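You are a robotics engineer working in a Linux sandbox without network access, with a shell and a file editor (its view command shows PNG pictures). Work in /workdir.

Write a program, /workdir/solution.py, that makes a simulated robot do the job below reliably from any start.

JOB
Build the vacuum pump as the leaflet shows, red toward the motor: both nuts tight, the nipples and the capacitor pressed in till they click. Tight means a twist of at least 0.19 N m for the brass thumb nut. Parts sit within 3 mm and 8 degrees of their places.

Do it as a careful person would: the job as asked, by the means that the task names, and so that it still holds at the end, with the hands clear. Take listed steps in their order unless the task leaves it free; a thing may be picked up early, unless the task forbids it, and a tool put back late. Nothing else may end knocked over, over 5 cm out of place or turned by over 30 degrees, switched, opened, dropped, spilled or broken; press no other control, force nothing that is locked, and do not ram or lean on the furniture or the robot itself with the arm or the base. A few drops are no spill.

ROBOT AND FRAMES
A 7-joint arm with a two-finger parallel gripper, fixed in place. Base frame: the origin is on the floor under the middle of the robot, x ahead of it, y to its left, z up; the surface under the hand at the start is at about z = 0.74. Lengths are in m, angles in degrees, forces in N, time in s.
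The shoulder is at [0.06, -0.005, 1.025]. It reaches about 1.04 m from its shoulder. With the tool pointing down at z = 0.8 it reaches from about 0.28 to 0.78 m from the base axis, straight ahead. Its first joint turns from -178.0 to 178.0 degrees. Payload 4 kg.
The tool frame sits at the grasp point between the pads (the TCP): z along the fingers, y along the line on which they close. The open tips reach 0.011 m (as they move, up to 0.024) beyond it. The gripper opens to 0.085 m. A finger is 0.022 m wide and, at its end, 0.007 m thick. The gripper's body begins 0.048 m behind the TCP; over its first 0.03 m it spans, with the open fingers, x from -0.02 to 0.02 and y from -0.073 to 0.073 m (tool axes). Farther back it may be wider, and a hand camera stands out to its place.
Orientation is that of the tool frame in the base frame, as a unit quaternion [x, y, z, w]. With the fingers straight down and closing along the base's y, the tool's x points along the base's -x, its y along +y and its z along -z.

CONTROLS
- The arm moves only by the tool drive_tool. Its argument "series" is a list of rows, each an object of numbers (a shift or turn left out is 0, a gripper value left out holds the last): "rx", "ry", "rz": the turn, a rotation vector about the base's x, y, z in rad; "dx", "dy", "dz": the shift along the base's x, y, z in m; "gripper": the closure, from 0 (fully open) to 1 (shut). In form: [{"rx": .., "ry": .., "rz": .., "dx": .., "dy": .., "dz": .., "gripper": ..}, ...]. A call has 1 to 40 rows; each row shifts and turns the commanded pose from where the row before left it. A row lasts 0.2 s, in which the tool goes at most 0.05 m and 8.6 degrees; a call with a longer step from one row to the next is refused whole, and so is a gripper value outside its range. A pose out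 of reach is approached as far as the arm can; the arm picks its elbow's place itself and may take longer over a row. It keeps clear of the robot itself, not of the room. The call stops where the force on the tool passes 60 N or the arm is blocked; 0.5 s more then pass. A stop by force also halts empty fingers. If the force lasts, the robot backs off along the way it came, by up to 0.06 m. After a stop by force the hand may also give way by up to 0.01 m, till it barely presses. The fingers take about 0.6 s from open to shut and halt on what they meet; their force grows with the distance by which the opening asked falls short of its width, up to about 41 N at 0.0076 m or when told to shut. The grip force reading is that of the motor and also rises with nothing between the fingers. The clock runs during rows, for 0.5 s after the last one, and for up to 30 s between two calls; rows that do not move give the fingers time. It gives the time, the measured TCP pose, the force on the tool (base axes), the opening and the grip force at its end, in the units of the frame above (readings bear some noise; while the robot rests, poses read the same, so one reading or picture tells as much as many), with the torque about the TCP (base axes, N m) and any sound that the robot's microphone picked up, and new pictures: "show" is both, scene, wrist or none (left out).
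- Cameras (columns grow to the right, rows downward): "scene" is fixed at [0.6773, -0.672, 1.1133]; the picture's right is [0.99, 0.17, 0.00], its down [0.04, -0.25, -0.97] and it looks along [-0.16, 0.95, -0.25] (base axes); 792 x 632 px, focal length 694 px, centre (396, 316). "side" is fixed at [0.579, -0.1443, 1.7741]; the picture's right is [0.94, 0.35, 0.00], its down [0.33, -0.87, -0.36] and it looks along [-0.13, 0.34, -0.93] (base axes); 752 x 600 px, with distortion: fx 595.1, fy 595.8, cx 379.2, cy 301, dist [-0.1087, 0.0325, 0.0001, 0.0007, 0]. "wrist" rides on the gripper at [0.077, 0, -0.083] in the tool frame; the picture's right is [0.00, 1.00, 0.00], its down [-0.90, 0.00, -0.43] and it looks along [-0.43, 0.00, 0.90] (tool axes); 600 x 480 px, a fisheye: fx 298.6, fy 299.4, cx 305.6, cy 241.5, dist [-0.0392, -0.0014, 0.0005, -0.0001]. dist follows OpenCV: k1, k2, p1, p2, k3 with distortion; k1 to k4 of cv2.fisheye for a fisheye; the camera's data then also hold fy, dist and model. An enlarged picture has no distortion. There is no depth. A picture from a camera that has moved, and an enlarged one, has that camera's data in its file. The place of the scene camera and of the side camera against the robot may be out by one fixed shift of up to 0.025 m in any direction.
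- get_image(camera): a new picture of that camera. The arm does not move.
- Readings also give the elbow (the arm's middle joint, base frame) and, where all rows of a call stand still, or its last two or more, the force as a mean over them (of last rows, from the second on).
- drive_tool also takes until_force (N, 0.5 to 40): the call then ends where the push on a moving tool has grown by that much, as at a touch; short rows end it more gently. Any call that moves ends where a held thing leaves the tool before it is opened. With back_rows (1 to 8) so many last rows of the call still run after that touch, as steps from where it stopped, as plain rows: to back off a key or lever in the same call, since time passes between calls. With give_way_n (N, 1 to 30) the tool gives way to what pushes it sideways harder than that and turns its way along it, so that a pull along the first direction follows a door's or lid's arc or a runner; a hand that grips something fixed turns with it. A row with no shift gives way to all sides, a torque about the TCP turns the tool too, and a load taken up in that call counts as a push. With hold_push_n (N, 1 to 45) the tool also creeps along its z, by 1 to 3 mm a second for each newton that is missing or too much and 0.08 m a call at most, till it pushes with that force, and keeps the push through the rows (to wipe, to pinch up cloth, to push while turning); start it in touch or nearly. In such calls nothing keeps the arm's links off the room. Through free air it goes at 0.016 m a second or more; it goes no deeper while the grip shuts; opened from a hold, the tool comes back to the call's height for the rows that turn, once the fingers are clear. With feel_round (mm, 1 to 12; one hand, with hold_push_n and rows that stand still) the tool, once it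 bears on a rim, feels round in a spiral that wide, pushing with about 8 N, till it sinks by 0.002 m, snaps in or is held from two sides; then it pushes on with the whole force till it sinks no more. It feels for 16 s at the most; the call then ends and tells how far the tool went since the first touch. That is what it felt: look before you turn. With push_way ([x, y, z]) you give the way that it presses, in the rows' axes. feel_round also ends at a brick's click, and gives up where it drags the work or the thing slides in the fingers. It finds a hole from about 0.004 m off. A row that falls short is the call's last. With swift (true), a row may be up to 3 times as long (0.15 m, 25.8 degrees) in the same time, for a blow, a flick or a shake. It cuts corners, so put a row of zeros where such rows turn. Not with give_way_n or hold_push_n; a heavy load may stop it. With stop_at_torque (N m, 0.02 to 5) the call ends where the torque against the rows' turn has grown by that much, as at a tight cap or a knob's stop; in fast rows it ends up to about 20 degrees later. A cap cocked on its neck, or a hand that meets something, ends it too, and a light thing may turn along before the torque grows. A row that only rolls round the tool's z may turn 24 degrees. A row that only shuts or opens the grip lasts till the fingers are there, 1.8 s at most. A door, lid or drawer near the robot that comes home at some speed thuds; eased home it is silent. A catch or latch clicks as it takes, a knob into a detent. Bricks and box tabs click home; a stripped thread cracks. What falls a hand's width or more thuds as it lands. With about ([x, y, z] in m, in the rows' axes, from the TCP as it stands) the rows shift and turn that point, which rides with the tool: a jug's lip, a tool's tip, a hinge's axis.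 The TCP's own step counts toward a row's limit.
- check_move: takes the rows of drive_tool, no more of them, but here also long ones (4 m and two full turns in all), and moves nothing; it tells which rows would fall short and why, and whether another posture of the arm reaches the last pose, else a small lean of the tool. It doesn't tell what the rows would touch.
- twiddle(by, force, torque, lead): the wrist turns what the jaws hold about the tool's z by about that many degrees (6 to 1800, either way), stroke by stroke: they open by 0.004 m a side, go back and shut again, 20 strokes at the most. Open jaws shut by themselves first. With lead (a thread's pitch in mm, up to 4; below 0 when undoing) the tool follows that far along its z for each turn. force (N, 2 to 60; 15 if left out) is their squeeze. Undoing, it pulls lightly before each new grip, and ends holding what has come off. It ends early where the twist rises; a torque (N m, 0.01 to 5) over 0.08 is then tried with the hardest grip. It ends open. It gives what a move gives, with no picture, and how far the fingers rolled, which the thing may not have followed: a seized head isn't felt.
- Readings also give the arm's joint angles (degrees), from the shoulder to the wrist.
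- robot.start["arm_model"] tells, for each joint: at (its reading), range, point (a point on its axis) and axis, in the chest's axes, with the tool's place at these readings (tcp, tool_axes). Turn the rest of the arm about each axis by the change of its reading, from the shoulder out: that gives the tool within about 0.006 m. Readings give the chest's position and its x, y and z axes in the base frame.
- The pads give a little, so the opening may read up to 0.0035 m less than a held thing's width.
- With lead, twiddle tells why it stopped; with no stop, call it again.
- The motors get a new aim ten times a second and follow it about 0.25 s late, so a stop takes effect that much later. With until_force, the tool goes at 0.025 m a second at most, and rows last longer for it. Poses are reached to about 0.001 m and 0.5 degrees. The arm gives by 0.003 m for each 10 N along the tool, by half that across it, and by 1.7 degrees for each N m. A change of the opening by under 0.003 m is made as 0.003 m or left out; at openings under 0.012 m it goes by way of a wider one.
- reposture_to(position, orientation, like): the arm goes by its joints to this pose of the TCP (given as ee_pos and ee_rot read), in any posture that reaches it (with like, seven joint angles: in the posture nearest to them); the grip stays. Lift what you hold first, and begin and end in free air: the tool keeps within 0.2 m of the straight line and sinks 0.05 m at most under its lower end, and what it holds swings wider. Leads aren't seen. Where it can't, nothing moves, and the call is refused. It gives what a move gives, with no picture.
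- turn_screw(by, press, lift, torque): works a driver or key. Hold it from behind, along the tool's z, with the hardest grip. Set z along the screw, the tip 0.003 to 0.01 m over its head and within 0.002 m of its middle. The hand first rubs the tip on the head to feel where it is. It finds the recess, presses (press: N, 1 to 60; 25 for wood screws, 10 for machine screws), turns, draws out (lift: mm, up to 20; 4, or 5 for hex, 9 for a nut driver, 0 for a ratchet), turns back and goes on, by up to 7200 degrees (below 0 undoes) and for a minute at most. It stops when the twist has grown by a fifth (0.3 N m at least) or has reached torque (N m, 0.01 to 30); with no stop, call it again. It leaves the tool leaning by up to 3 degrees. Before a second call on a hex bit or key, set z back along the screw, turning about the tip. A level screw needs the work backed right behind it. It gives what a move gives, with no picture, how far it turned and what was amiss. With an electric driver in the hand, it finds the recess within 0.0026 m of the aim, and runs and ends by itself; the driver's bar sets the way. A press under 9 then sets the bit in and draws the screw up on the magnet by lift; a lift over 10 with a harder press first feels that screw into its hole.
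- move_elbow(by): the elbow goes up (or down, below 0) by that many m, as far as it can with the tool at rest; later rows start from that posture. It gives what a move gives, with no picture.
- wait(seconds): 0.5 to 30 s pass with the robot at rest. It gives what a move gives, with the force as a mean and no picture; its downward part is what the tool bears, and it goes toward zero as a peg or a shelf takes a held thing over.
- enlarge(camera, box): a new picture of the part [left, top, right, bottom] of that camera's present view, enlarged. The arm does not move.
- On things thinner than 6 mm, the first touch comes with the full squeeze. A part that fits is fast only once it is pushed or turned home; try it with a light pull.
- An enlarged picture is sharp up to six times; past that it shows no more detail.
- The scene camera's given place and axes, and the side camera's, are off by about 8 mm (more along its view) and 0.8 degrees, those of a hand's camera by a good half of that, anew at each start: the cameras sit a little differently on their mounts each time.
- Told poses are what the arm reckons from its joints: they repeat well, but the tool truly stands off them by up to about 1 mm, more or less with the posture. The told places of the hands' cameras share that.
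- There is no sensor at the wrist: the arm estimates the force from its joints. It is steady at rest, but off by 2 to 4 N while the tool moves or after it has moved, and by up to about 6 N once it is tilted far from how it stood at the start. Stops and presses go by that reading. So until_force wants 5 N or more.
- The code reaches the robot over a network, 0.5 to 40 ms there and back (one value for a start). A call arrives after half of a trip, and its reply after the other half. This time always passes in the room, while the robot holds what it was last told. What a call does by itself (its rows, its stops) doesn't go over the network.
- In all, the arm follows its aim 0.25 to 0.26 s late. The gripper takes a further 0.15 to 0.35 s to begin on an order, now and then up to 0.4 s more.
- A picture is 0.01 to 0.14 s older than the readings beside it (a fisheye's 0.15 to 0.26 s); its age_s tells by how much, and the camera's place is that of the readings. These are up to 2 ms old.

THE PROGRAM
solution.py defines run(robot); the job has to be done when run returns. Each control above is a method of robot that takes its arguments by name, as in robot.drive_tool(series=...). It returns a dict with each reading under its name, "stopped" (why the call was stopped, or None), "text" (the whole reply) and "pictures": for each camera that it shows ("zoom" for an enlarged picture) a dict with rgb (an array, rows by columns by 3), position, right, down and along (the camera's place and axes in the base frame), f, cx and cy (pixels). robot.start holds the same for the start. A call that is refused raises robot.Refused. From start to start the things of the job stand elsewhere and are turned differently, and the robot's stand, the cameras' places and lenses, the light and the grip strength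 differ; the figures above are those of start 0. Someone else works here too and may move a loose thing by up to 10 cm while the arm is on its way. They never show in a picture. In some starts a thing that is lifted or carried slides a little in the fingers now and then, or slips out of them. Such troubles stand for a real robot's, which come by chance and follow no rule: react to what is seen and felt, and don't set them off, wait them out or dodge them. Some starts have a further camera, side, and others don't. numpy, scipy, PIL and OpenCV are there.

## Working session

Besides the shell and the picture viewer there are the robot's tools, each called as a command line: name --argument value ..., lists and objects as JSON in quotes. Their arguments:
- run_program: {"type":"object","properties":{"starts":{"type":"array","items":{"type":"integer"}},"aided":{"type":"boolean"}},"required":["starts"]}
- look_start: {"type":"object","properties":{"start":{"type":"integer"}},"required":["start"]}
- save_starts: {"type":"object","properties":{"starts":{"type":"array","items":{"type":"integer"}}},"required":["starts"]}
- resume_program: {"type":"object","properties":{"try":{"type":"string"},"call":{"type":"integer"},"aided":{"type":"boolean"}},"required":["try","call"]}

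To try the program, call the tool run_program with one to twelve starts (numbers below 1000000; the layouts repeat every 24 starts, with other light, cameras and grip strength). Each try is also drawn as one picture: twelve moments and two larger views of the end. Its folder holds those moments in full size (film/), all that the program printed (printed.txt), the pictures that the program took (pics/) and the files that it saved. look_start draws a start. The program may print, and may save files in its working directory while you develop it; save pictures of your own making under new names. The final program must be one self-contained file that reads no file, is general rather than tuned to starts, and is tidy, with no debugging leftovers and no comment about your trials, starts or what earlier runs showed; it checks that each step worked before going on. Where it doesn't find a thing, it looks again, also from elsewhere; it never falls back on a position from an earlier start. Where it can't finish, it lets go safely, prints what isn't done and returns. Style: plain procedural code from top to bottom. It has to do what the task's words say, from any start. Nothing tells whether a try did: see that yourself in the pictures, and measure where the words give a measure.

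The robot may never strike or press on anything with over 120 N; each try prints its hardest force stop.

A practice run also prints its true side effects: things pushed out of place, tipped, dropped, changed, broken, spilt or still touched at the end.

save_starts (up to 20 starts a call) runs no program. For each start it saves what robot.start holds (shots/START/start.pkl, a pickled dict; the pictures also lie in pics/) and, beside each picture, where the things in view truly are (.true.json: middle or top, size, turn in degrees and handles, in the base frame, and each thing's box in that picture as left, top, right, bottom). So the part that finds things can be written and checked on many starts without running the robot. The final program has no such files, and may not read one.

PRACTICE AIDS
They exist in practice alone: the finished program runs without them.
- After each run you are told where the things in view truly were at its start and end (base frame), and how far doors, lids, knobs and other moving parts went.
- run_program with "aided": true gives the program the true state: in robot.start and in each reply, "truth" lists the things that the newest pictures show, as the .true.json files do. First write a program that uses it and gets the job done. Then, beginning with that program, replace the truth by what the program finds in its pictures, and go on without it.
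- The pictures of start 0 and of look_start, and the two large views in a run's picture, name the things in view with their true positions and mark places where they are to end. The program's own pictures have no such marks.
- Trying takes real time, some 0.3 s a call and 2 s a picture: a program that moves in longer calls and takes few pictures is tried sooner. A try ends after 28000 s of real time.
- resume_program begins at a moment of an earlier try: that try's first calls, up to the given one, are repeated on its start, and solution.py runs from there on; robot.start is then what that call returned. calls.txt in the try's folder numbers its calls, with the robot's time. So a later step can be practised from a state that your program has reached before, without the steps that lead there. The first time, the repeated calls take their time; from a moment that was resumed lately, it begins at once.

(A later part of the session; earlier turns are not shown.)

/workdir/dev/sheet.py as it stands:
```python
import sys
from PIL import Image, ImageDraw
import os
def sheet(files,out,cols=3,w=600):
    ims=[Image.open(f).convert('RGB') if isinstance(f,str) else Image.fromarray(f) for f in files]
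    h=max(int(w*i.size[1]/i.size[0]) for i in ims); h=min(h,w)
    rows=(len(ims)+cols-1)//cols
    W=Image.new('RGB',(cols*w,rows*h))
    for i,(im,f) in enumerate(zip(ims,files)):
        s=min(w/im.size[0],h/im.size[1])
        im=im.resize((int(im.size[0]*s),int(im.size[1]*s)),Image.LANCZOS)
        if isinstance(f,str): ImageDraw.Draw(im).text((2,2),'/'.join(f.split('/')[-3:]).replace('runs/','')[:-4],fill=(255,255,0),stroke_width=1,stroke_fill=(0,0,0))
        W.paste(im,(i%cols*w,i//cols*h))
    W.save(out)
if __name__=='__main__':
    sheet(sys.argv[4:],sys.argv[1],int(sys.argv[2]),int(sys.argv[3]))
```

```bash
cd /workdir && ls && ls src dev runs | head -80 && wc -l src/*.py dev/*.py && cat src/a_head.py src/b_models.py
```

```text
dev
pics
runs
shots
solution.py
src
start0
dev:
lib.py
log.py
sheet.py
x_base.py

runs:
002_start0
003_start4
004_start4
005_start4
006_start4
007_start7
007_start8
008_start0
008_start1
008_start10
008_start11
008_start2
008_start3
008_start4
008_start5
008_start6
008_start7
008_start8
008_start9

src:
a_head.py
b_models.py
c_fit.py
d_arm.py
f_find.py
   70 src/a_head.py
   92 src/b_models.py
  296 src/c_fit.py
  111 src/d_arm.py
   51 src/f_find.py
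   80 dev/lib.py
   13 dev/log.py
   16 dev/sheet.py
   20 dev/x_base.py
  749 total
"""Builds the vacuum pump of the leaflet.

Lengths are in mm and poses are 4 x 4 matrices in the base frame. Every part has a small solid
model whose edges are fitted to enlarged pictures of the hand camera: on the bench, in the
fingers, and again on the pump, to see that it sits.
"""
import cv2
import numpy as np
from scipy.optimize import least_squares
from scipy.spatial.transform import Rotation

UP = np.array([0.0, 0.0, 1.0])
TABLE = 740.0


# ---------------------------------------------------------------- poses

def unit(v):
    v = np.asarray(v, float)
    return v / np.maximum(np.linalg.norm(v, axis=-1, keepdims=True), 1e-9)


def pose_of(position=(0, 0, 0), axes=np.eye(3)):
    pose = np.eye(4)
    pose[:3, :3], pose[:3, 3] = axes, position
    return pose


def shift(x=0.0, y=0.0, z=0.0):
    return pose_of((x, y, z))


def turn(axis, degrees):
    return pose_of(axes=Rotation.from_euler(axis, degrees, degrees=True).as_matrix())


def twist(six):
    """The pose made of a shift and a rotation vector."""
    return pose_of(six[:3], Rotation.from_rotvec(six[3:]).as_matrix())


def inverse(pose):
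    return pose_of(-pose[:3, 3] @ pose[:3, :3], pose[:3, :3].T)


def apply(pose, points):
    return np.asarray(points, float) @ pose[:3, :3].T + pose[:3, 3]


def rotation_between(start, end):
    return Rotation.from_matrix(end[:3, :3] @ start[:3, :3].T).as_rotvec()


def angle(a, b):
    return np.degrees(np.arccos(np.clip(unit(a) @ unit(b), -1, 1)))


def heading(v):
    return np.degrees(np.arctan2(v[1], v[0]))


def wrap(degrees):
    return (degrees + 180) % 360 - 180


def hand_down(yaw, pitch=0.0, roll=0.0):
    """The tool pointing down with its camera toward yaw; a positive pitch raises the camera."""
    return turn("z", yaw) @ turn("x", 180 + roll) @ turn("y", pitch)


# ---------------------------------------------------------------- the parts and the hand

def solid(profile, at=(0, 0), core=(0, 0), cut=False, frame=None):
    """A profile of (radius, height) swept round a point, or round a rectangle of half sizes core.

    A third number 0 marks a corner of the profile that pictures do not show as a line.
    """
    rows = np.array([(tuple(row) + (1,))[:3] for row in profile], float)
    rows[:, 1] += 1e-4 * np.arange(len(rows))
    return {"profile": rows, "at": np.array(at, float), "core": np.array(core, float), "cut": cut, "frame": frame}


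def hole(profile, at=(0, 0)):
    return solid(profile, at, cut=True)


def pair(make, profile, distance):
    return [make(profile, (x, 0)) for x in (-distance, distance)]


def plate(thickness, bore=3.5):
    return [solid([(12, 0), (12, thickness)], core=(37.9, 14.9))] + pair(hole, [(bore, 0, 0), (bore, thickness)], STUD)


def make_model(shapes, height, radius, step, play=0.25):
    """radius bounds the model, step spaces its edge points, and its true edges may be off by play."""
    return {"shapes": shapes, "height": height, "radius": radius, "step": step, "play": play,
            "middle": np.array([0, 0, height / 2])}


# The pump's frame lies on the board under the bore, with x pointing away from the motor.
STUD, PORT, STUD_TOP, SOCKET = 39.0, 12.5, 118.0, (-83.1, 51.0)
BASE_PLATE = solid([(0.5, 6, 0), (0.5, 10)], (-35, 15), (88, 58))
MODELS = {
    "body": make_model([
        BASE_PLATE,
        solid([(12, 10, 0), (12, 55.9)], core=(37.9, 14.9)),
        hole([(17.75, 38), (17.75, 55.9)]),
        solid([(3.85, 38, 0), (3.85, 45.3), (2.6, 47)]),
        *pair(solid, [(2.7, 56, 0), (2.7, 103, 0), (3, 103, 0), (3, 116.5, 0), (2, STUD_TOP)], STUD),
        solid([(15, 10), (15, 24.2)], SOCKET),
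        hole([(13.15, 11, 0), (13.15, 24.2)], SOCKET),
        solid([(22, 50, 0), (22, 65.8), (22, 90), (22, 103.6), (22, 115, 0), (18, 120, 0)],
              frame=shift(z=33) @ turn("y", -90))], STUD_TOP, 110, 3),
    "piston": make_model([solid([(17, 0.3), (17, 6), (7, 6, 0), (7, 17.6)])], 17.6, 19, 1.2),
    "diaphragm": make_model(plate(3) + [solid([(12, 3, 0), (12, 4.5), (6, 4.5, 0), (6, 13.8)])], 14, 55, 2),
    "chamber plate": make_model(plate(11.8) + [hole([(18, 0), (18, 11.8)])], 12, 55, 2),
    "valve plate": make_model(plate(9.7) + pair(hole, [(3, 0, 0), (3, 3.8), (8.2, 3.8, 0), (8.2, 9.7)], PORT), 10, 55, 2),
    "valve": make_model([solid([(6.4, 0, 0), (7.45, 1.2), (7.45, 13.7), (6.3, 15, 0), (2.9, 15.3)])], 15, 11, 0.7),
    "gasket": make_model(plate(2) + pair(hole, [(8.75, 0, 0), (8.75, 2)], PORT), 2, 55, 2),
    "head": make_model(plate(12, 4) + pair(solid, [(9.5, 12), (9.5, 21)], PORT)
                       + pair(hole, [(6.25, 10, 0), (6.25, 19.4), (7.5, 21)], PORT), 21, 55, 2),
    "collar": make_model([solid([(8.5, 0), (8.5, 9)]), hole([(4.1, 0), (3.4, 1, 0), (3.4, 8, 0), (4.1, 9)])], 9, 10, 0.7),
    "nut": make_model([solid([(8, 0), (8, 4, 0), (12.3, 4), (12.3, 14)]), hole([(3.2, 0), (3.2, 14)])], 14, 14, 0.9, 0.4),
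    "nipple": make_model([solid([(4.85, 0), (5.9, 1.3, 0), (5.9, 9, 0), (7.8, 9), (7.8, 20), (3.25, 20, 0), (3.25, 24, 0),
                                 (4.35, 24), (3.25, 28, 0), (4.35, 28), (3.1, 33)])], 33, 18, 0.8, 0.35),
    "capacitor": make_model([solid([(11.3, 0), (12.5, 1.3, 0), (12.5, 36), (12.5, 38.9), (12.5, 43.9, 0), (11.4, 45),
                                    (9.4, 45)])], 45, 26, 1.2),
}
UPPER_ARM, FOREARM, WRIST = 420.8, 314.3, 309.5


def tip_reach(gap):
    """How far the fingertips stand beyond the TCP at this opening."""
    return np.sqrt(57.15 ** 2 - (gap / 2 - 6) ** 2) - 32.75


def box(xs, ys, zs):
    """A box along the tool's axes: the pose that takes tool points into it, and its half sizes."""
    bounds = np.array([xs, ys, zs], float)
    return pose_of(-bounds.mean(axis=1)), np.abs(bounds[:, 1] - bounds[:, 0]) / 2


def link(start, end, half_width, half_thickness):
    """A box between two points (y, z) of the tool's middle plane."""
    way, middle = np.subtract(end, start), np.add(end, start) / 2
    return (inverse(shift(0, *middle) @ turn("x", heading(way))),
            np.array([half_width, np.linalg.norm(way) / 2 + half_thickness, half_thickness]))


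def finger_boxes(gap):
    tip, boxes = tip_reach(gap), []
    for side in (-1, 1):
        y = gap / 2
        boxes += [box((-11, 11), (side * y, side * (y + 7)), (tip - 38, tip)),
                  box((-9, 9), (side * (y + 6), side * (y + 14.5)), (tip - 44, tip - 6.5)),
                  link((side * (y + 7), tip - 45), (side * (y + 25), tip - 52), 14, 7),
                  link((side * (y + 7), tip - 45), (side * 12.7, -77), 19.5, 6),
                  link((side * (y + 25), tip - 52), (side * (62 + 0.07 * gap), -80), 14, 8)]
    return boxes
```

```bash
cd /workdir && cat src/c_fit.py
```

```text
# ---------------------------------------------------------------- what a model looks like

def core_distance(shape, points):
    local = np.abs(points[..., :2] - shape["at"]) - shape["core"]
    return np.hypot(np.maximum(local[..., 0], 0), np.maximum(local[..., 1], 0))


def inside(shapes, points, margin=0.0):
    """Which points lie in the material, by more than the margin."""
    result = np.zeros(points.shape[:-1], bool)
    for shape in shapes:
        local = points if shape["frame"] is None else apply(inverse(shape["frame"]), points)
        radii, heights = shape["profile"][:, 0], shape["profile"][:, 1]
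        gap = -margin if shape["cut"] else margin
        near = (local[..., 2] > heights[0] + gap) & (local[..., 2] < heights[-1] - gap)
        near &= result if shape["cut"] else ~result
        some = local[near]
        hit = core_distance(shape, some) < np.interp(some[:, 2], heights, radii) - gap
        result[near] = hit != shape["cut"]
    return result


def ring(shape, radius, height, step):
    """Points and tangents round a shape at one height."""
    a, b = shape["core"]
    count = max(3, int(np.pi / 2 * radius / step))
    points, normals = [], []
    for quarter, (sx, sy) in enumerate([(1, 1), (-1, 1), (-1, -1), (1, -1)]):
        angles = (quarter + (np.arange(count) + 0.5) / count) * np.pi / 2
        out = np.c_[np.cos(angles), np.sin(angles)]
        side = np.round([-np.sin(quarter * np.pi / 2), np.cos(quarter * np.pi / 2)])
        length = 2 * (b if quarter % 2 else a)
        along = (np.arange(int(length / step)) + 0.5) * length / max(int(length / step), 1)
        corner = np.array([sx * a, sy * b])
        points += [corner + radius * out, corner + radius * side + np.outer(along, [-side[1], side[0]])]
        normals += [out, np.tile(side, (len(along), 1))]
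    points, normals = np.vstack(points) + shape["at"], np.vstack(normals)
    flat = np.zeros(len(points))
    return np.c_[points, flat + height], np.c_[-normals[:, 1], normals[:, 0], flat]


def flanks(shape, eye, step):
    """The lines along which a shape's wall turns away from the eye."""
    lines = []
    for index, ((r0, z0, _), (r1, z1, _)) in enumerate(zip(shape["profile"], shape["profile"][1:])):
        if shape["cut"] or z1 - z0 < 3:
            continue
        share = (np.arange(int((z1 - z0) / step) + 1) + 0.5) / (int((z1 - z0) / step) + 1)
        for signs in [(1, 1), (-1, 1), (-1, -1), (1, -1)] if shape["core"].any() else [(0, 0)]:
            centre = shape["at"] + shape["core"] * signs
            away = eye[:2] - centre
            cosine = (r0 + (r1 - r0) * (eye[2] - z0) / (z1 - z0)) / max(np.linalg.norm(away), 1e-6)
            for side in (-1, 1) if abs(cosine) < 1 else ():
                phi = np.arctan2(away[1], away[0]) + side * np.arccos(cosine)
                out = np.array([np.cos(phi), np.sin(phi)])
                if (out * signs >= 0).all():
                    low, high = np.r_[centre + r0 * out, z0], np.r_[centre + r1 * out, z1]
                    lines.append((low + np.outer(share, high - low),
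                                  np.tile(unit(high - low), (len(share), 1)), 50 + index))
    return lines


def outline(model, eye):
    """The model's edges that an eye in the model's frame sees: points, tangents, edge numbers."""
    points, tangents, numbers = [], [], []
    for count, shape in enumerate(model["shapes"]):
        frame = np.eye(4) if shape["frame"] is None else shape["frame"]
        if "rings" not in shape:
            shape["rings"] = [ring(shape, r, z, min(model["step"], 0.3 * (r + shape["core"][1]))) + (index,)
                              for index, (r, z, drawn) in enumerate(shape["profile"]) if drawn]
        for line, along, index in shape["rings"] + flanks(shape, apply(inverse(frame), eye), model["step"]):
            points.append(apply(frame, line))
            tangents.append(along @ frame[:3, :3].T)
            numbers.append(np.full(len(line), 100 * count + index))
    points, tangents, numbers = np.vstack(points), np.vstack(tangents), np.concatenate(numbers)
    steps = np.geomspace(0.3, 2 * model["radius"], 22)
    rays = points[:, None] + unit(eye - points)[:, None] * steps[:, None]
    seen = ~inside(model["shapes"], rays, 0.04).any(axis=1)
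    return points[seen], tangents[seen], numbers[seen]


def project(view, points):
    local = apply(inverse(view["camera"]), points)
    return local[..., :2] / np.maximum(local[..., 2:], 1.0) * view["f"] + view["centre"]


def sample(image, pixels):
    """The image's values at rows of pixel places."""
    pixels = np.asarray(pixels, np.float32)
    return cv2.remap(image, pixels[..., 0], pixels[..., 1], cv2.INTER_LINEAR, borderMode=cv2.BORDER_REPLICATE)


def in_sight(view, points, others=()):
    """Which points lie in the picture, hidden neither by the hand nor by other (model, pose) pairs."""
    pixels = project(view, points)
    seen = ((pixels > 4) & (pixels < np.array(view["rgb"].shape[1::-1]) - 5)).all(axis=1)
    to_tool = inverse(view["tool"])
    eye, local = apply(to_tool, view["camera"][:3, 3]), apply(to_tool, points)
    for frame, half in finger_boxes(view["gap"]):
        start = apply(frame, eye)
        way = apply(frame, local) - start + 1e-9
        first, second = (-half - 0.5 - start) / way, (half + 0.5 - start) / way
        enter, leave = np.minimum(first, second).max(axis=1), np.maximum(first, second).min(axis=1)
        seen &= ~((enter < leave) & (enter < 1) & (leave > 0))
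    for model, pose in others:
        local = apply(inverse(pose), points)
        way = unit(apply(inverse(pose), view["camera"][:3, 3]) - local)
        rays = local[:, None] + way[:, None] * np.r_[0.3:10:0.8, 10:140:3][:, None]
        seen &= ~inside(model["shapes"], rays, -0.2).any(axis=1)
    return seen


def edges_in_view(view, model, pose, others=()):
    points, tangents, numbers = outline(model, apply(inverse(pose), view["camera"][:3, 3]))
    seen = in_sight(view, apply(pose, points), others)
    return points[seen], tangents[seen], numbers[seen]


def edge_pixels(view, pose, points, tangents):
    """Where model edges lie in the picture, and their normals there."""
    pixels = project(view, apply(pose, points))
    along = unit(project(view, apply(pose, points + 0.05 * tangents)) - pixels)
    return pixels, np.c_[along[:, 1], -along[:, 0]]


def mm_per_pixel(view, point):
    return apply(inverse(view["camera"]), point)[2] / view["f"]


# ---------------------------------------------------------------- fitting models to pictures

def find_steps(view, pixels, normals, reach):
    """The three clearest colour steps along each normal: their offsets in pixels and their worth (0..1)."""
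    offsets = np.arange(-int(reach) - 2, int(reach) + 3)
    line = pixels[:, None] + normals[:, None] * offsets[:, None]
    along = np.c_[-normals[:, 1], normals[:, 0]][:, None]
    left, middle, right = (sample(view["tone"], line + side * along) for side in (-2, 0, 2))
    profile = (left + middle + right) / 3
    across = np.linalg.norm(profile[:, 2:] - profile[:, :-2], axis=2) / 2
    lengthwise = np.linalg.norm(right - left, axis=2)[:, 2:-2] / 4
    before, peak, after = across[:, :-2], across[:, 1:-1], across[:, 2:]
    is_peak = (peak > before) & (peak >= after) & (lengthwise < 0.4 * peak + view["grain"])
    worth = is_peak * peak ** 3 / (peak ** 3 + (2.5 * view["grain"] + 0.3) ** 3)
    worth *= (peak / (peak.max(axis=1, keepdims=True) + 1e-6)) ** 0.3
    place = offsets[2:-2] + np.clip((after - before) / (2 * (2 * peak - before - after) + 1e-6), -0.5, 0.5)
    best = np.argsort(-worth, axis=1)[:, :3]
    return np.take_along_axis(place, best, 1), np.take_along_axis(worth, best, 1)


def nearest_steps(places, worth, moved, spread):
    """For each edge point: how far off its most fitting step is, and how much that step counts."""
    off = places - moved[:, None]
    weight = worth / (1 + (off / spread) ** 2) ** 2
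    pick = (np.arange(len(off)), weight.argmax(axis=1))
    return off[pick], weight[pick]


def pixel_rates(view, world, normals, frame):
    """How edge points move along their normals, in pixels, with a small twist in the given frame."""
    local = apply(inverse(view["camera"]), world)
    rate = np.c_[normals, -(normals * local[:, :2]).sum(axis=1) / local[:, 2]] * view["f"] / local[:, 2:]
    rate = rate @ view["camera"][:3, :3].T @ frame[:3, :3]
    return np.c_[rate, np.cross(apply(inverse(frame), world), rate)]


def solve_steps(rates, places, worth, reach, stiffness, drift):
    """The small change that lays the edges on the steps, held by a spring toward the first guess."""
    change = np.zeros(rates.shape[1])
    for share in (1.0, 0.7, 0.5, 0.4, 0.3, 0.25):
        spread = np.maximum(share * reach, 1.2)
        moved = rates @ change
        off, weight = nearest_steps(places, worth, moved, spread[:, None])
        weighted = rates.T * weight / spread ** 2
        change = np.linalg.solve(weighted @ rates + np.diag(stiffness), weighted @ (off + moved) - stiffness * drift)
    return change


def fit(views, model, pose, slack, reaches=(2.0, 1.0, 0.5), others=(), axes=np.eye(3)):
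    """Refines a pose. slack: how far it may be off along (mm) and about (degrees) the given axes."""
    stiffness = 1 / np.r_[slack[:3], np.radians(slack[3:])] ** 2
    drift = np.zeros(6)
    for reach in reaches:
        frame = pose_of(apply(pose, model["middle"]), axes)
        found = []
        for view in views:
            points, tangents, _ = edges_in_view(view, model, pose, others)
            if len(points) > 5:
                pixels, normals = edge_pixels(view, pose, points, tangents)
                span = np.clip(reach / mm_per_pixel(view, frame[:3, 3]), 3, 60)
                found.append((pixel_rates(view, apply(pose, points), normals, frame),
                              *find_steps(view, pixels, normals, span), np.full(len(points), span)))
        if found:
            change = solve_steps(*map(np.concatenate, zip(*found)), stiffness, drift)
            drift += change
            pose = frame @ twist(change) @ inverse(frame) @ pose
    return pose


def edge_support(views, model, pose, others=()):
    """The share of the model's visible edges that the pictures show."""
    hits = [np.zeros(5)]
    for view in views:
        points, tangents, _ = edges_in_view(view, model, pose, others)
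        if len(points) > 5:
            near = max(1.3, model["play"] / mm_per_pixel(view, pose[:3, 3]))
            places, worth = find_steps(view, *edge_pixels(view, pose, points, tangents), min(near, 20) + 3)
            hits.append((worth * (np.abs(places) < near)).max(axis=1))
    return np.concatenate(hits).mean()


def make_view(picture, tool, gap, mount):
    """A picture with its camera. mount is the correction of the camera's told place, in the tool frame."""
    told = pose_of(1000 * np.array(picture["position"]), np.c_[picture["right"], picture["down"], picture["along"]])
    rgb = np.asarray(picture["rgb"]).astype(np.float32)
    tone = 100 * np.log(cv2.GaussianBlur(rgb, (0, 0), 0.9) + 60)
    grain = np.median(np.linalg.norm(tone[::3, 2:] - tone[::3, :-2], axis=2)) / 2
    return {"rgb": rgb, "tone": tone, "grain": grain, "f": picture["f"], "told": told, "tool": tool, "gap": gap,
            "centre": np.array([picture["cx"], picture["cy"]]) - 0.5, "camera": tool @ mount @ inverse(tool) @ told}


def fit_mount(views, model, pose, mount, reaches):
    """Finds how the camera truly sits on the hand, together with the pose of a thing that stands level."""
    slack = np.r_[20, 20, 20, np.radians([0.003, 0.003, 10]), 5, 5, 5, np.radians([1, 1, 1])]
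    for reach in reaches:
        frame = pose_of(apply(pose, model["middle"]))
        found = []
        for view in views:
            view["camera"] = view["tool"] @ mount @ inverse(view["tool"]) @ view["told"]
            points, tangents, _ = edges_in_view(view, model, pose)
            pixels, normals = edge_pixels(view, pose, points, tangents)
            span = max(3, reach / mm_per_pixel(view, frame[:3, 3]))
            world = apply(pose, points)
            rates = np.c_[pixel_rates(view, world, normals, frame), -pixel_rates(view, world, normals, view["tool"])]
            found.append((rates, *find_steps(view, pixels, normals, span), np.full(len(points), span)))
        change = solve_steps(*map(np.concatenate, zip(*found)), 1 / slack ** 2, np.zeros(12))
        pose = frame @ twist(change[:6]) @ inverse(frame) @ pose
        mount = twist(change[6:]) @ mount
    return pose, mount


def edge_maps(view, shrink):
    """For each of eight directions, a reduced picture of how near a clear edge of that direction is."""
    if shrink not in view.setdefault("maps", {}):
        tone = cv2.resize(view["tone"], None, fx=1 / shrink, fy=1 / shrink, interpolation=cv2.INTER_AREA)
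        gx, gy = cv2.Scharr(tone, -1, 1, 0) / 32, cv2.Scharr(tone, -1, 0, 1) / 32
        xx, yy, xy = (gx * gx).sum(axis=2), (gy * gy).sum(axis=2), (gx * gy).sum(axis=2)
        size, way = np.sqrt(xx + yy), np.arctan2(2 * xy, xx - yy) / 2
        grid = np.dstack(np.meshgrid(np.arange(size.shape[1]), np.arange(size.shape[0])))
        step = np.dstack([np.cos(way), np.sin(way)])
        crest = (size >= sample(size, grid + step)) & (size >= sample(size, grid - step))
        sharp = np.maximum(size - np.minimum(sample(size, grid + 3 * step), sample(size, grid - 3 * step)), 0)
        worth = crest * sharp ** 2 / (sharp ** 2 + (1.5 * view["grain"] + 1.0) ** 2)
        maps = []
        for k in range(8):
            near = (worth * np.cos(way - k * np.pi / 8) ** 6).astype(np.float32)
            wide = cv2.dilate(near, cv2.getStructuringElement(cv2.MORPH_CROSS, (3, 3)))
            wider = cv2.dilate(wide, np.ones((3, 3), np.uint8))
            maps.append(0.25 * near + 0.45 * wide + 0.3 * wider)
        view["maps"][shrink] = maps
    return view["maps"][shrink]


def on_level(view, pixels, height):
    """Where the rays through these pixels meet a level plane."""
    flat = (np.asarray(pixels, float) - view["centre"]) / view["f"]
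    rays = np.concatenate([flat, np.ones_like(flat[..., :1])], axis=-1) @ view["camera"][:3, :3].T
    return view["camera"][:3, 3] + rays * (height - view["camera"][2, 3]) / np.minimum(rays[..., 2:], -1e-3)


def slide(view, model, pose, within, cell, count=1, others=()):
    """Slides the model's outline over the picture; gives the best (score, pose) on the same level."""
    middle = apply(pose, model["middle"])
    scale = mm_per_pixel(view, middle)
    points, tangents, _ = edges_in_view(view, model, pose, others)
    if scale <= 0 or len(points) < 12:
        return []
    shrink = int(np.clip(round(cell / scale), 1, 6))
    maps = edge_maps(view, shrink)
    every = max(1, len(points) // 120)
    pixels, normals = edge_pixels(view, pose, points[::every], tangents[::every])
    rows, columns = maps[0].shape
    reach = min(int(within / scale / shrink) + 1, rows)
    score = np.zeros((2 * reach + 1, 2 * reach + 1), np.float32)
    directions = np.round(np.arctan2(normals[:, 1], normals[:, 0]) * 8 / np.pi).astype(int) % 8
    for (u, v), k in zip(np.round((pixels + 0.5) / shrink - 0.5).astype(int) - reach, directions):
        part = maps[k][max(v, 0):v + len(score), max(u, 0):u + len(score)]
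        score[max(-v, 0):max(-v, 0) + part.shape[0], max(-u, 0):max(-u, 0) + part.shape[1]] += part
    results = []
    for _ in range(count):
        v, u = np.unravel_index(score.argmax(), score.shape)
        target = on_level(view, project(view, middle) + (np.array([u, v]) - reach) * shrink, middle[2])
        results.append((score[v, u] / len(pixels), pose_of(target - middle) @ pose))
        cv2.circle(score, (int(u), int(v)), int(8 / scale / shrink), 0, -1)
    return results
```

```bash
cd /workdir && cat src/d_arm.py src/f_find.py dev/log.py dev/lib.py; diff <(cat src/*.py dev/log.py) solution.py
```

```text
# ---------------------------------------------------------------- the arm

def forward(job, joints):
    """The tool's pose at these joint angles, and how it changes with each of them."""
    model, chain = job["arm"], job["chest"]
    points, axes = [], []
    for point, axis, change in zip(model["point"], model["axis"], np.radians(joints - model["at"])):
        points.append(apply(chain, point))
        axes.append(chain[:3, :3] @ axis)
        spin = cv2.Rodrigues(axis * change)[0]
        chain = chain @ pose_of(point - spin @ point, spin)
    tool = chain @ model["tool"]
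    return tool, np.r_[np.cross(axes, tool[:3, 3] - points).T, 300 * np.array(axes).T]


def posture(job, tool):
    """Joint angles, with the elbow up, that reach this pose with room to spare; or None."""
    way = tool[:3, 3] - WRIST * tool[:3, 2] - job["shoulder"]
    span = np.linalg.norm(way)
    if not 255 < span < 729:
        return None
    bend = np.degrees(np.arccos((span ** 2 - UPPER_ARM ** 2 - FOREARM ** 2) / (2 * UPPER_ARM * FOREARM)))
    lift = angle(way, UP) - np.degrees(np.arcsin(FOREARM * np.sin(np.radians(bend)) / span))
    hand = inverse(turn("z", heading(way)) @ turn("y", lift + bend)) @ tool
    if hand[2, 2] > 0.98:
        return None
    first, second, third = Rotation.from_matrix(hand[:3, :3]).as_euler("ZYZ", degrees=True)
    joints = np.array([heading(way), lift, 0, bend, -first, second, wrap(180 - third)])
    free = [0, 1, 3, 4, 5, 6]
    for _ in range(6):
        now, rates = forward(job, joints)
        error = np.r_[tool[:3, 3] - now[:3, 3], 300 * rotation_between(now, tool)]
        if np.linalg.norm(error) < 0.5:
            low, high = job["arm"]["range"].T
            return joints if ((joints > low + 5) & (joints < high - 5)).all() else None
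        joints[free] += np.degrees(np.linalg.lstsq(rates[:, free], error, rcond=None)[0])
    return None


def call(job, control, **arguments):
    """Calls one of the robot's controls and keeps its readings."""
    reply = getattr(job["robot"], control)(**arguments)
    keep_readings(job, reply)
    return reply


def keep_readings(job, reply):
    job["tool"] = pose_of(1000 * np.array(reply["ee_pos"]), Rotation.from_quat(reply["ee_rot"]).as_matrix())
    job["gap"] = 1000 * reply["finger_gap"]
    job["force"] = np.array(reply["ft_force"])
    job["joints"] = np.array(reply["joint angles"])


def rows_between(start, end, step):
    way, spin = end[:3, 3] - start[:3, 3], rotation_between(start, end)
    count = int(max(1, np.ceil(np.linalg.norm(way) / step), np.ceil(np.linalg.norm(spin) / 0.14)))
    return [dict(zip(("dx", "dy", "dz", "rx", "ry", "rz"), map(float, np.r_[way / 1000, spin] / count)))] * count


def move(job, *path, step=40.0, **options):
    """Drives the tool in straight lines through the poses; step is the longest shift of a row."""
    rows = [row for start, end in zip((job["aim"],) + path, path) for row in rows_between(start, end, step)]
    for first in range(0, len(rows), 40):
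        reply = call(job, "drive_tool", series=rows[first:first + 40], **options)
        if reply["stopped"]:
            break
    job["aim"], job["still"] = job["tool"] if reply["stopped"] else path[-1], False
    return reply


def open_to(job, gap):
    return call(job, "drive_tool", series=[{"gripper": float(np.clip(1 - gap / 85, 0, 1))}])


def look(job, point, half):
    """An enlarged picture of the hand camera that shows half mm all round a point."""
    if not job["still"]:
        call(job, "wait", seconds=0.5)
        job["still"] = True
    lens = job["lens"]
    local = apply(inverse(job["tool"] @ job["mount"] @ job["camera"]), point)
    corners = local + half * np.array([[1, 0, 0], [-1, 0, 0], [0, 1, 0], [0, -1, 0]])
    pixels = fisheye_pixels(lens, corners)
    size = np.array(lens["rgb"].shape[1::-1])
    side = np.clip(np.ptp(pixels, axis=0).max() / 2, 50, size[1] / 2)
    middle = np.clip((pixels.min(axis=0) + pixels.max(axis=0)) / 2, side, size - side)
    reply = job["robot"].enlarge(camera="wrist", box=[int(v) for v in np.r_[middle - side, middle + side]])
    return make_view(reply["pictures"]["zoom"], job["tool"], job["gap"], job["mount"])


def fisheye_pixels(lens, local):
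    theta = np.arctan2(np.linalg.norm(local[:, :2], axis=1), local[:, 2])
    bent = theta * (1 + sum(k * theta ** (2 * n + 2) for n, k in enumerate(lens["dist"][:4])))
    return unit(local[:, :2]) * bent[:, None] * [lens["f"], lens["fy"]] + [lens["cx"], lens["cy"]]


def start_job(robot):
    """All that the program knows, in one dict."""
    start, lens = robot.start, robot.start["pictures"]["wrist"]
    told = start["arm_model"]
    arm = {"point": 1000 * np.array(told["point"]), "axis": unit(told["axis"]), "at": np.array(told["at"]),
           "range": np.array(told["range"]), "tool": pose_of(1000 * np.array(told["tcp"]), np.array(told["tool_axes"]).T)}
    chest = pose_of(1000 * np.array(start["chest position"]), np.array(start["chest axes"]).T)
    job = {"robot": robot, "arm": arm, "chest": chest, "shoulder": apply(chest, arm["point"][1]), "lens": lens,
           "mount": np.eye(4), "still": True}
    keep_readings(job, start)
    job["aim"] = job["tool"]
    job["camera"] = inverse(job["tool"]) @ make_view(lens, job["tool"], job["gap"], job["mount"])["told"]
    return job


# ---------------------------------------------------------------- finding the pump

def pump_in_view(view):
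    """The pump's pose in a wide picture from above, with its score."""
    flat, body = make_model([BASE_PLATE], 10, 110, 4), MODELS["body"]
    under = on_level(view, np.array(view["rgb"].shape[1::-1]) * (0.5, 0.3), TABLE + 10)
    guesses = [found for yaw in range(0, 180, 5) for found in
               slide(view, flat, pose_of(under) @ turn("z", yaw), 900, 3, count=3)]
    about_middle = shift(*BASE_PLATE["at"]) @ turn("z", 180) @ shift(*-BASE_PLATE["at"])
    guesses = [found for _, pose in best_of(guesses, 40) for way in (pose, pose @ about_middle)
               for found in slide(view, body, way, 15, 2)]
    poses = [fit([view], body, pose, (10, 10, 5, 0.1, 0.1, 5), (6, 4, 3)) for _, pose in best_of(guesses, 4)]
    return best_of([(edge_support([view], body, pose), pose) for pose in poses] + [(0.0, None)], 1)[0]


def best_of(scored, count):
    return sorted(scored, key=lambda entry: -entry[0])[:count]


def viewpoint(job, point, yaw, pitch, distance):
    """The tool pose from which the hand camera looks straight at a point."""
    hand = hand_down(yaw, pitch)
    return pose_of(point - apply(hand @ job["camera"], (0, 0, distance))) @ hand


def calibrate(job, pump):
    """Looks at the pump from several sides, to learn its pose and how the camera truly sits."""
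    body, middle = MODELS["body"], apply(pump, (-25, 8, 45))
    outward = heading(middle - job["shoulder"])
    views = []
    for yaw, pitch, distance in [(150, -5, 290), (90, 30, 310), (90, -15, 290), (0, 25, 290),
                                 (-90, 30, 310), (-90, -15, 290), (-150, 10, 300)]:
        tool = viewpoint(job, middle, outward + yaw, pitch, distance)
        if posture(job, tool) is not None:
            travel(job, tool)
            views.append(look(job, middle, 100))
    singles = [fit([view], body, slide(view, body, pump, 25, 1.2)[0][1], (10, 10, 10, 0.5, 0.5, 3), (4, 3, 2, 1))
               for view in views]
    corners = np.array([(x, y, z) for x in (-100, 50) for y in (-40, 70) for z in (10, 60)])

    def mismatch(x):
        wanted = apply(pump @ twist(np.r_[x[6:9], 0, 0, x[9]]), corners)
        seen = [apply(view["tool"] @ twist(x[:6]) @ inverse(view["tool"]) @ pose, corners) for view, pose in zip(views, singles)]
        return np.r_[(seen - wanted).ravel(), x[:3] / 5, x[3:6] * 60]

    x = least_squares(mismatch, np.zeros(10), loss="soft_l1").x
    mount = twist(x[:6]) @ job["mount"]
    job["pump"], job["mount"] = fit_mount(views, body, pump @ twist(np.r_[x[6:9], 0, 0, x[9]]), mount, (2, 1.5, 1, 1, 1))
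    return edge_support(views, body, job["pump"])



# ======== dev logging
import pickle,time,os
_mv=make_view; _N=[0]
def make_view(picture,tool,gap,mount):
    v=_mv(picture,tool,gap,mount)
    _N[0]+=1; v['id']=_N[0]
    os.makedirs('v',exist_ok=True)
    p={k:x for k,x in picture.items() if k!='rgb'}; p['png']=cv2.imencode('.png',np.asarray(picture['rgb']),[cv2.IMWRITE_PNG_COMPRESSION,1])[1]
    pickle.dump((p,tool,gap,mount),open('v/%03d.pkl'%_N[0],'wb'))
    return v
def six(T): return np.round(np.r_[T[:3,3],np.degrees(Rotation.from_matrix(T[:3,:3]).as_rotvec())],2)
np.set_printoptions(suppress=True,linewidth=200)
import glob,json,os,sys,time,pickle
from PIL import Image
for _f in sorted(glob.glob('/workdir/src/*.py')): exec(compile(open(_f).read(),_f,'exec'))
sys.path.insert(0,'/workdir/dev')
from sheet import sheet
CAM0=pose_of((76.4,0.9,-83),np.c_[[0,1,0],[-.9026,0,-.4305],[-.4305,0,.9026]])
def load_raw(png,mount=np.eye(4),tool=None,gap=85):
    j=json.load(open(png[:-4]+'.json')); j['rgb']=np.array(Image.open(png).convert('RGB'))
    if tool is None: tool=pose_of(1000*np.array(j['position']),np.c_[j['right'],j['down'],j['along']])@inverse(CAM0)
    return make_view(j,tool,gap,mount)
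def overlay(view,items,scale=1,others=(),gain=1.0):
    im=np.clip(view['rgb']*gain,0,255).astype(np.uint8)
    if scale!=1: im=cv2.resize(im,None,fx=scale,fy=scale,interpolation=cv2.INTER_CUBIC)
    im=np.ascontiguousarray(im)
    for model,pose in items:
        p,t,n=edges_in_view(view,model,pose,others)
        for u in (project(view,apply(pose,p))+.5)*scale-.5:
            cv2.circle(im,(int(u[0]*16),int(u[1]*16)),14,(0,255,0),-1,cv2.LINE_AA,4)
    return im
def six(T): return np.round(np.r_[T[:3,3],np.degrees(Rotation.from_matrix(T[:3,:3]).as_rotvec())],2)
np.set_printoptions(suppress=True,linewidth=160)
def ring_report(pairs,model,reach=.8,xy=False):
    acc={}
    for view,pose in pairs:
        p,t,n=edges_in_view(view,model,pose)
        px,nr=edge_pixels(view,pose,p,t); span=max(3,reach/mm_per_pixel(view,pose[:3,3]))
        pl,w=find_steps(view,px,nr,span); R=pixel_rates(view,apply(pose,p),nr,pose)[:,:3]
        for k in np.unique(n):
            m=n==k; sh=model['shapes'][k//100]; F=np.eye(4) if sh['frame'] is None else sh['frame']
            l=apply(inverse(F),p[m]); d=l[:,:2]-sh['at']; o=unit(np.c_[d-np.clip(d,-sh['core'],sh['core']),np.zeros(m.sum())])
            r=R[m]@F[:3,:3]
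            acc.setdefault(k,[]).append((np.c_[(r*o).sum(1),r[:,2],r[:,0],r[:,1]],pl[m],w[m],np.full(m.sum(),span)))
    for k,v in sorted(acc.items()):
        J,pl,w,sp=map(np.concatenate,zip(*v))
        c=solve_steps(J,pl,w,sp,np.array([.1,.1]+[.1 if xy else 1e6]*2),np.zeros(4))
        off,wt=nearest_steps(pl,w,J@c,2.0)
        pr=model['shapes'][k//100]['profile'][k%50]
        print('  %4d n=%4d r %.2f->%.2f z %.2f->%.2f'%(k,len(J),pr[0],pr[0]+c[0],pr[1],pr[1]+c[1]),np.round(c[2:],2) if xy else '','support %.2f'%wt.mean())
def load(run,i,mount=None):
    d=glob.glob('/workdir/runs/%03d_*'%run)[0] if isinstance(run,int) else run
    p,tool,gap,m=pickle.load(open(d+'/v/%03d.pkl'%i,'rb')); p['rgb']=cv2.imdecode(p['png'],1)
    return make_view(p,tool,gap,m if mount is None else mount)
def outline_all(model,eye):
    global inside
    keep=inside; inside=lambda s,p,m=0: np.zeros(p.shape[:-1],bool)
    try: return outline(model,eye)
    finally: inside=keep
def shape_fit(build,par,groups,reaches=(2,1.5,1,.7,.5,.5),vs=(.4,.1),slack=(3,3,3,.2,.2,3),mount=None,ps=3):
    """groups: list of [views,pose]"""
    keys=list(par); nv=sum(len(g[0]) for g in groups); K=len(keys); G=len(groups)
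    N=K+6+6*G+6*nv; D=np.zeros((nv,6))
    st=np.r_[[1/ps**2]*K,[1/25]*3+[3000]*3 if mount is not None else [1e12]*6,np.tile(1/np.r_[slack[:3],np.radians(slack[3:])]**2,G),np.tile(30/np.r_[[vs[0]]*3,[np.radians(vs[1])]*3]**2,nv)]
    for reach in reaches:
        M=build(**par); Ms=[build(**{**par,k:par[k]+1e-5}) for k in keys]; found=[]; j=0
        for gi,(V,P0) in enumerate(groups):
          fr=pose_of(apply(P0,M['middle']))
          for v in V:
            P=fr@twist(D[j])@inverse(fr)@P0
            eye=apply(inverse(P),v['camera'][:3,3]); pa,ta,na=outline_all(M,eye); pv,_,_=edges_in_view(v,M,P)
            S={tuple(x) for x in pv}; m=np.array([tuple(x) in S for x in pa])
            px,nr=edge_pixels(v,P,pa[m],ta[m]); span=max(3,reach/mm_per_pixel(v,fr[:3,3]))
            J=np.zeros((m.sum(),N))
            for k,Mk in enumerate(Ms):
                pk=outline_all(Mk,eye)[0]
                if len(pk)==len(pa): J[:,k]=((project(v,apply(P,pk[m]))-px)*nr).sum(1)/1e-5
            R=pixel_rates(v,apply(P,pa[m]),nr,fr)
            J[:,K:K+6]=-pixel_rates(v,apply(P,pa[m]),nr,v['tool'])
            J[:,K+6+6*gi:K+12+6*gi]=R; J[:,K+6+6*G+6*j:K+12+6*G+6*j]=R
            found.append((J,*find_steps(v,px,nr,span),np.full(m.sum(),span))); j+=1
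        c=solve_steps(*map(np.concatenate,zip(*found)),st,np.r_[np.zeros(K+6+6*G),D.ravel()])
        for k,key in enumerate(keys): par[key]+=c[k]
        D+=c[K+6+6*G:].reshape(-1,6)
        for gi,g in enumerate(groups):
            fr=pose_of(apply(g[1],M['middle'])); g[1]=fr@twist(c[K+6+6*gi:K+12+6*gi])@inverse(fr)@g[1]
        if mount is not None:
            mount=twist(c[K:K+6])@mount
            for g in groups:
                for v in g[0]: v['camera']=v['tool']@mount@inverse(v['tool'])@v['told']
    print({k:round(float(x),2) for k,x in par.items()},[six(g[1]) for g in groups],'viewdev',np.round(D[:,:3].std(0),2))
    return build(**par),mount,D
633a634,661
> def travel(job,t):
>     q=posture(job,t)
>     r=call(job,'reposture_to',position=list(t[:3,3]/1000),orientation=list(Rotation.from_matrix(t[:3,:3]).as_quat()),like=list(q))
>     job['aim']=t; job['still']=False
> def run(robot):
>     t0=time.time()
>     job=start_job(robot)
>     az=heading(job['tool'][:3,3]-job['shoulder'])
>     for da in (0,35,-35):
>         c=np.r_[job['shoulder'][:2],750]+apply(turn('z',az+da),(500,0,0))
>         travel(job,viewpoint(job,c,az+da,25,480))
>         s,P=pump_in_view(look(job,c,600)); print(s,time.time()-t0)
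>         if s>.4: break
>     P=pose_of(P[:3,3])@turn('z',heading(P[:3,0]))
>     print(six(P)); print(calibrate(job,P),six(job['pump']),six(job['mount']),time.time()-t0)
>     P=job['pump']; pickle.dump((P,job['mount'],_N[0]),open('cal.pkl','wb'))
>     for x in (-335,-35,265):
>         c=apply(P,(x,-20,0)); az=heading(c-job['shoulder'])
>         for pitch in (25,30,35,40,45,50,20,15,10):
>             t=viewpoint(job,c,az,pitch,400)
>             if posture(job,t) is not None: break
>         travel(job,t); print(pitch)
>         for dx in (-85,85):
>             for y in (-120,90): look(job,apply(P,(x+dx+(x+35)*.1,y,0)),135)
>     print(time.time()-t0,t0%10000)
>     t=pose_of(apply(P,(0,0,200)))@hand_down(heading(P[:3,0])); travel(job,t); move(job,t@turn('z',-90),t@turn('z',-179))
>     print(job['joints'],six(inverse(job['aim'])@job['tool']),robot.wait(seconds=.5)['clock'])
>     r=call(job,'move_elbow',by=.2); print(job['joints'],six(inverse(job['aim'])@job['tool']),r['clock'],r['text'].split('\n')[-1])
```

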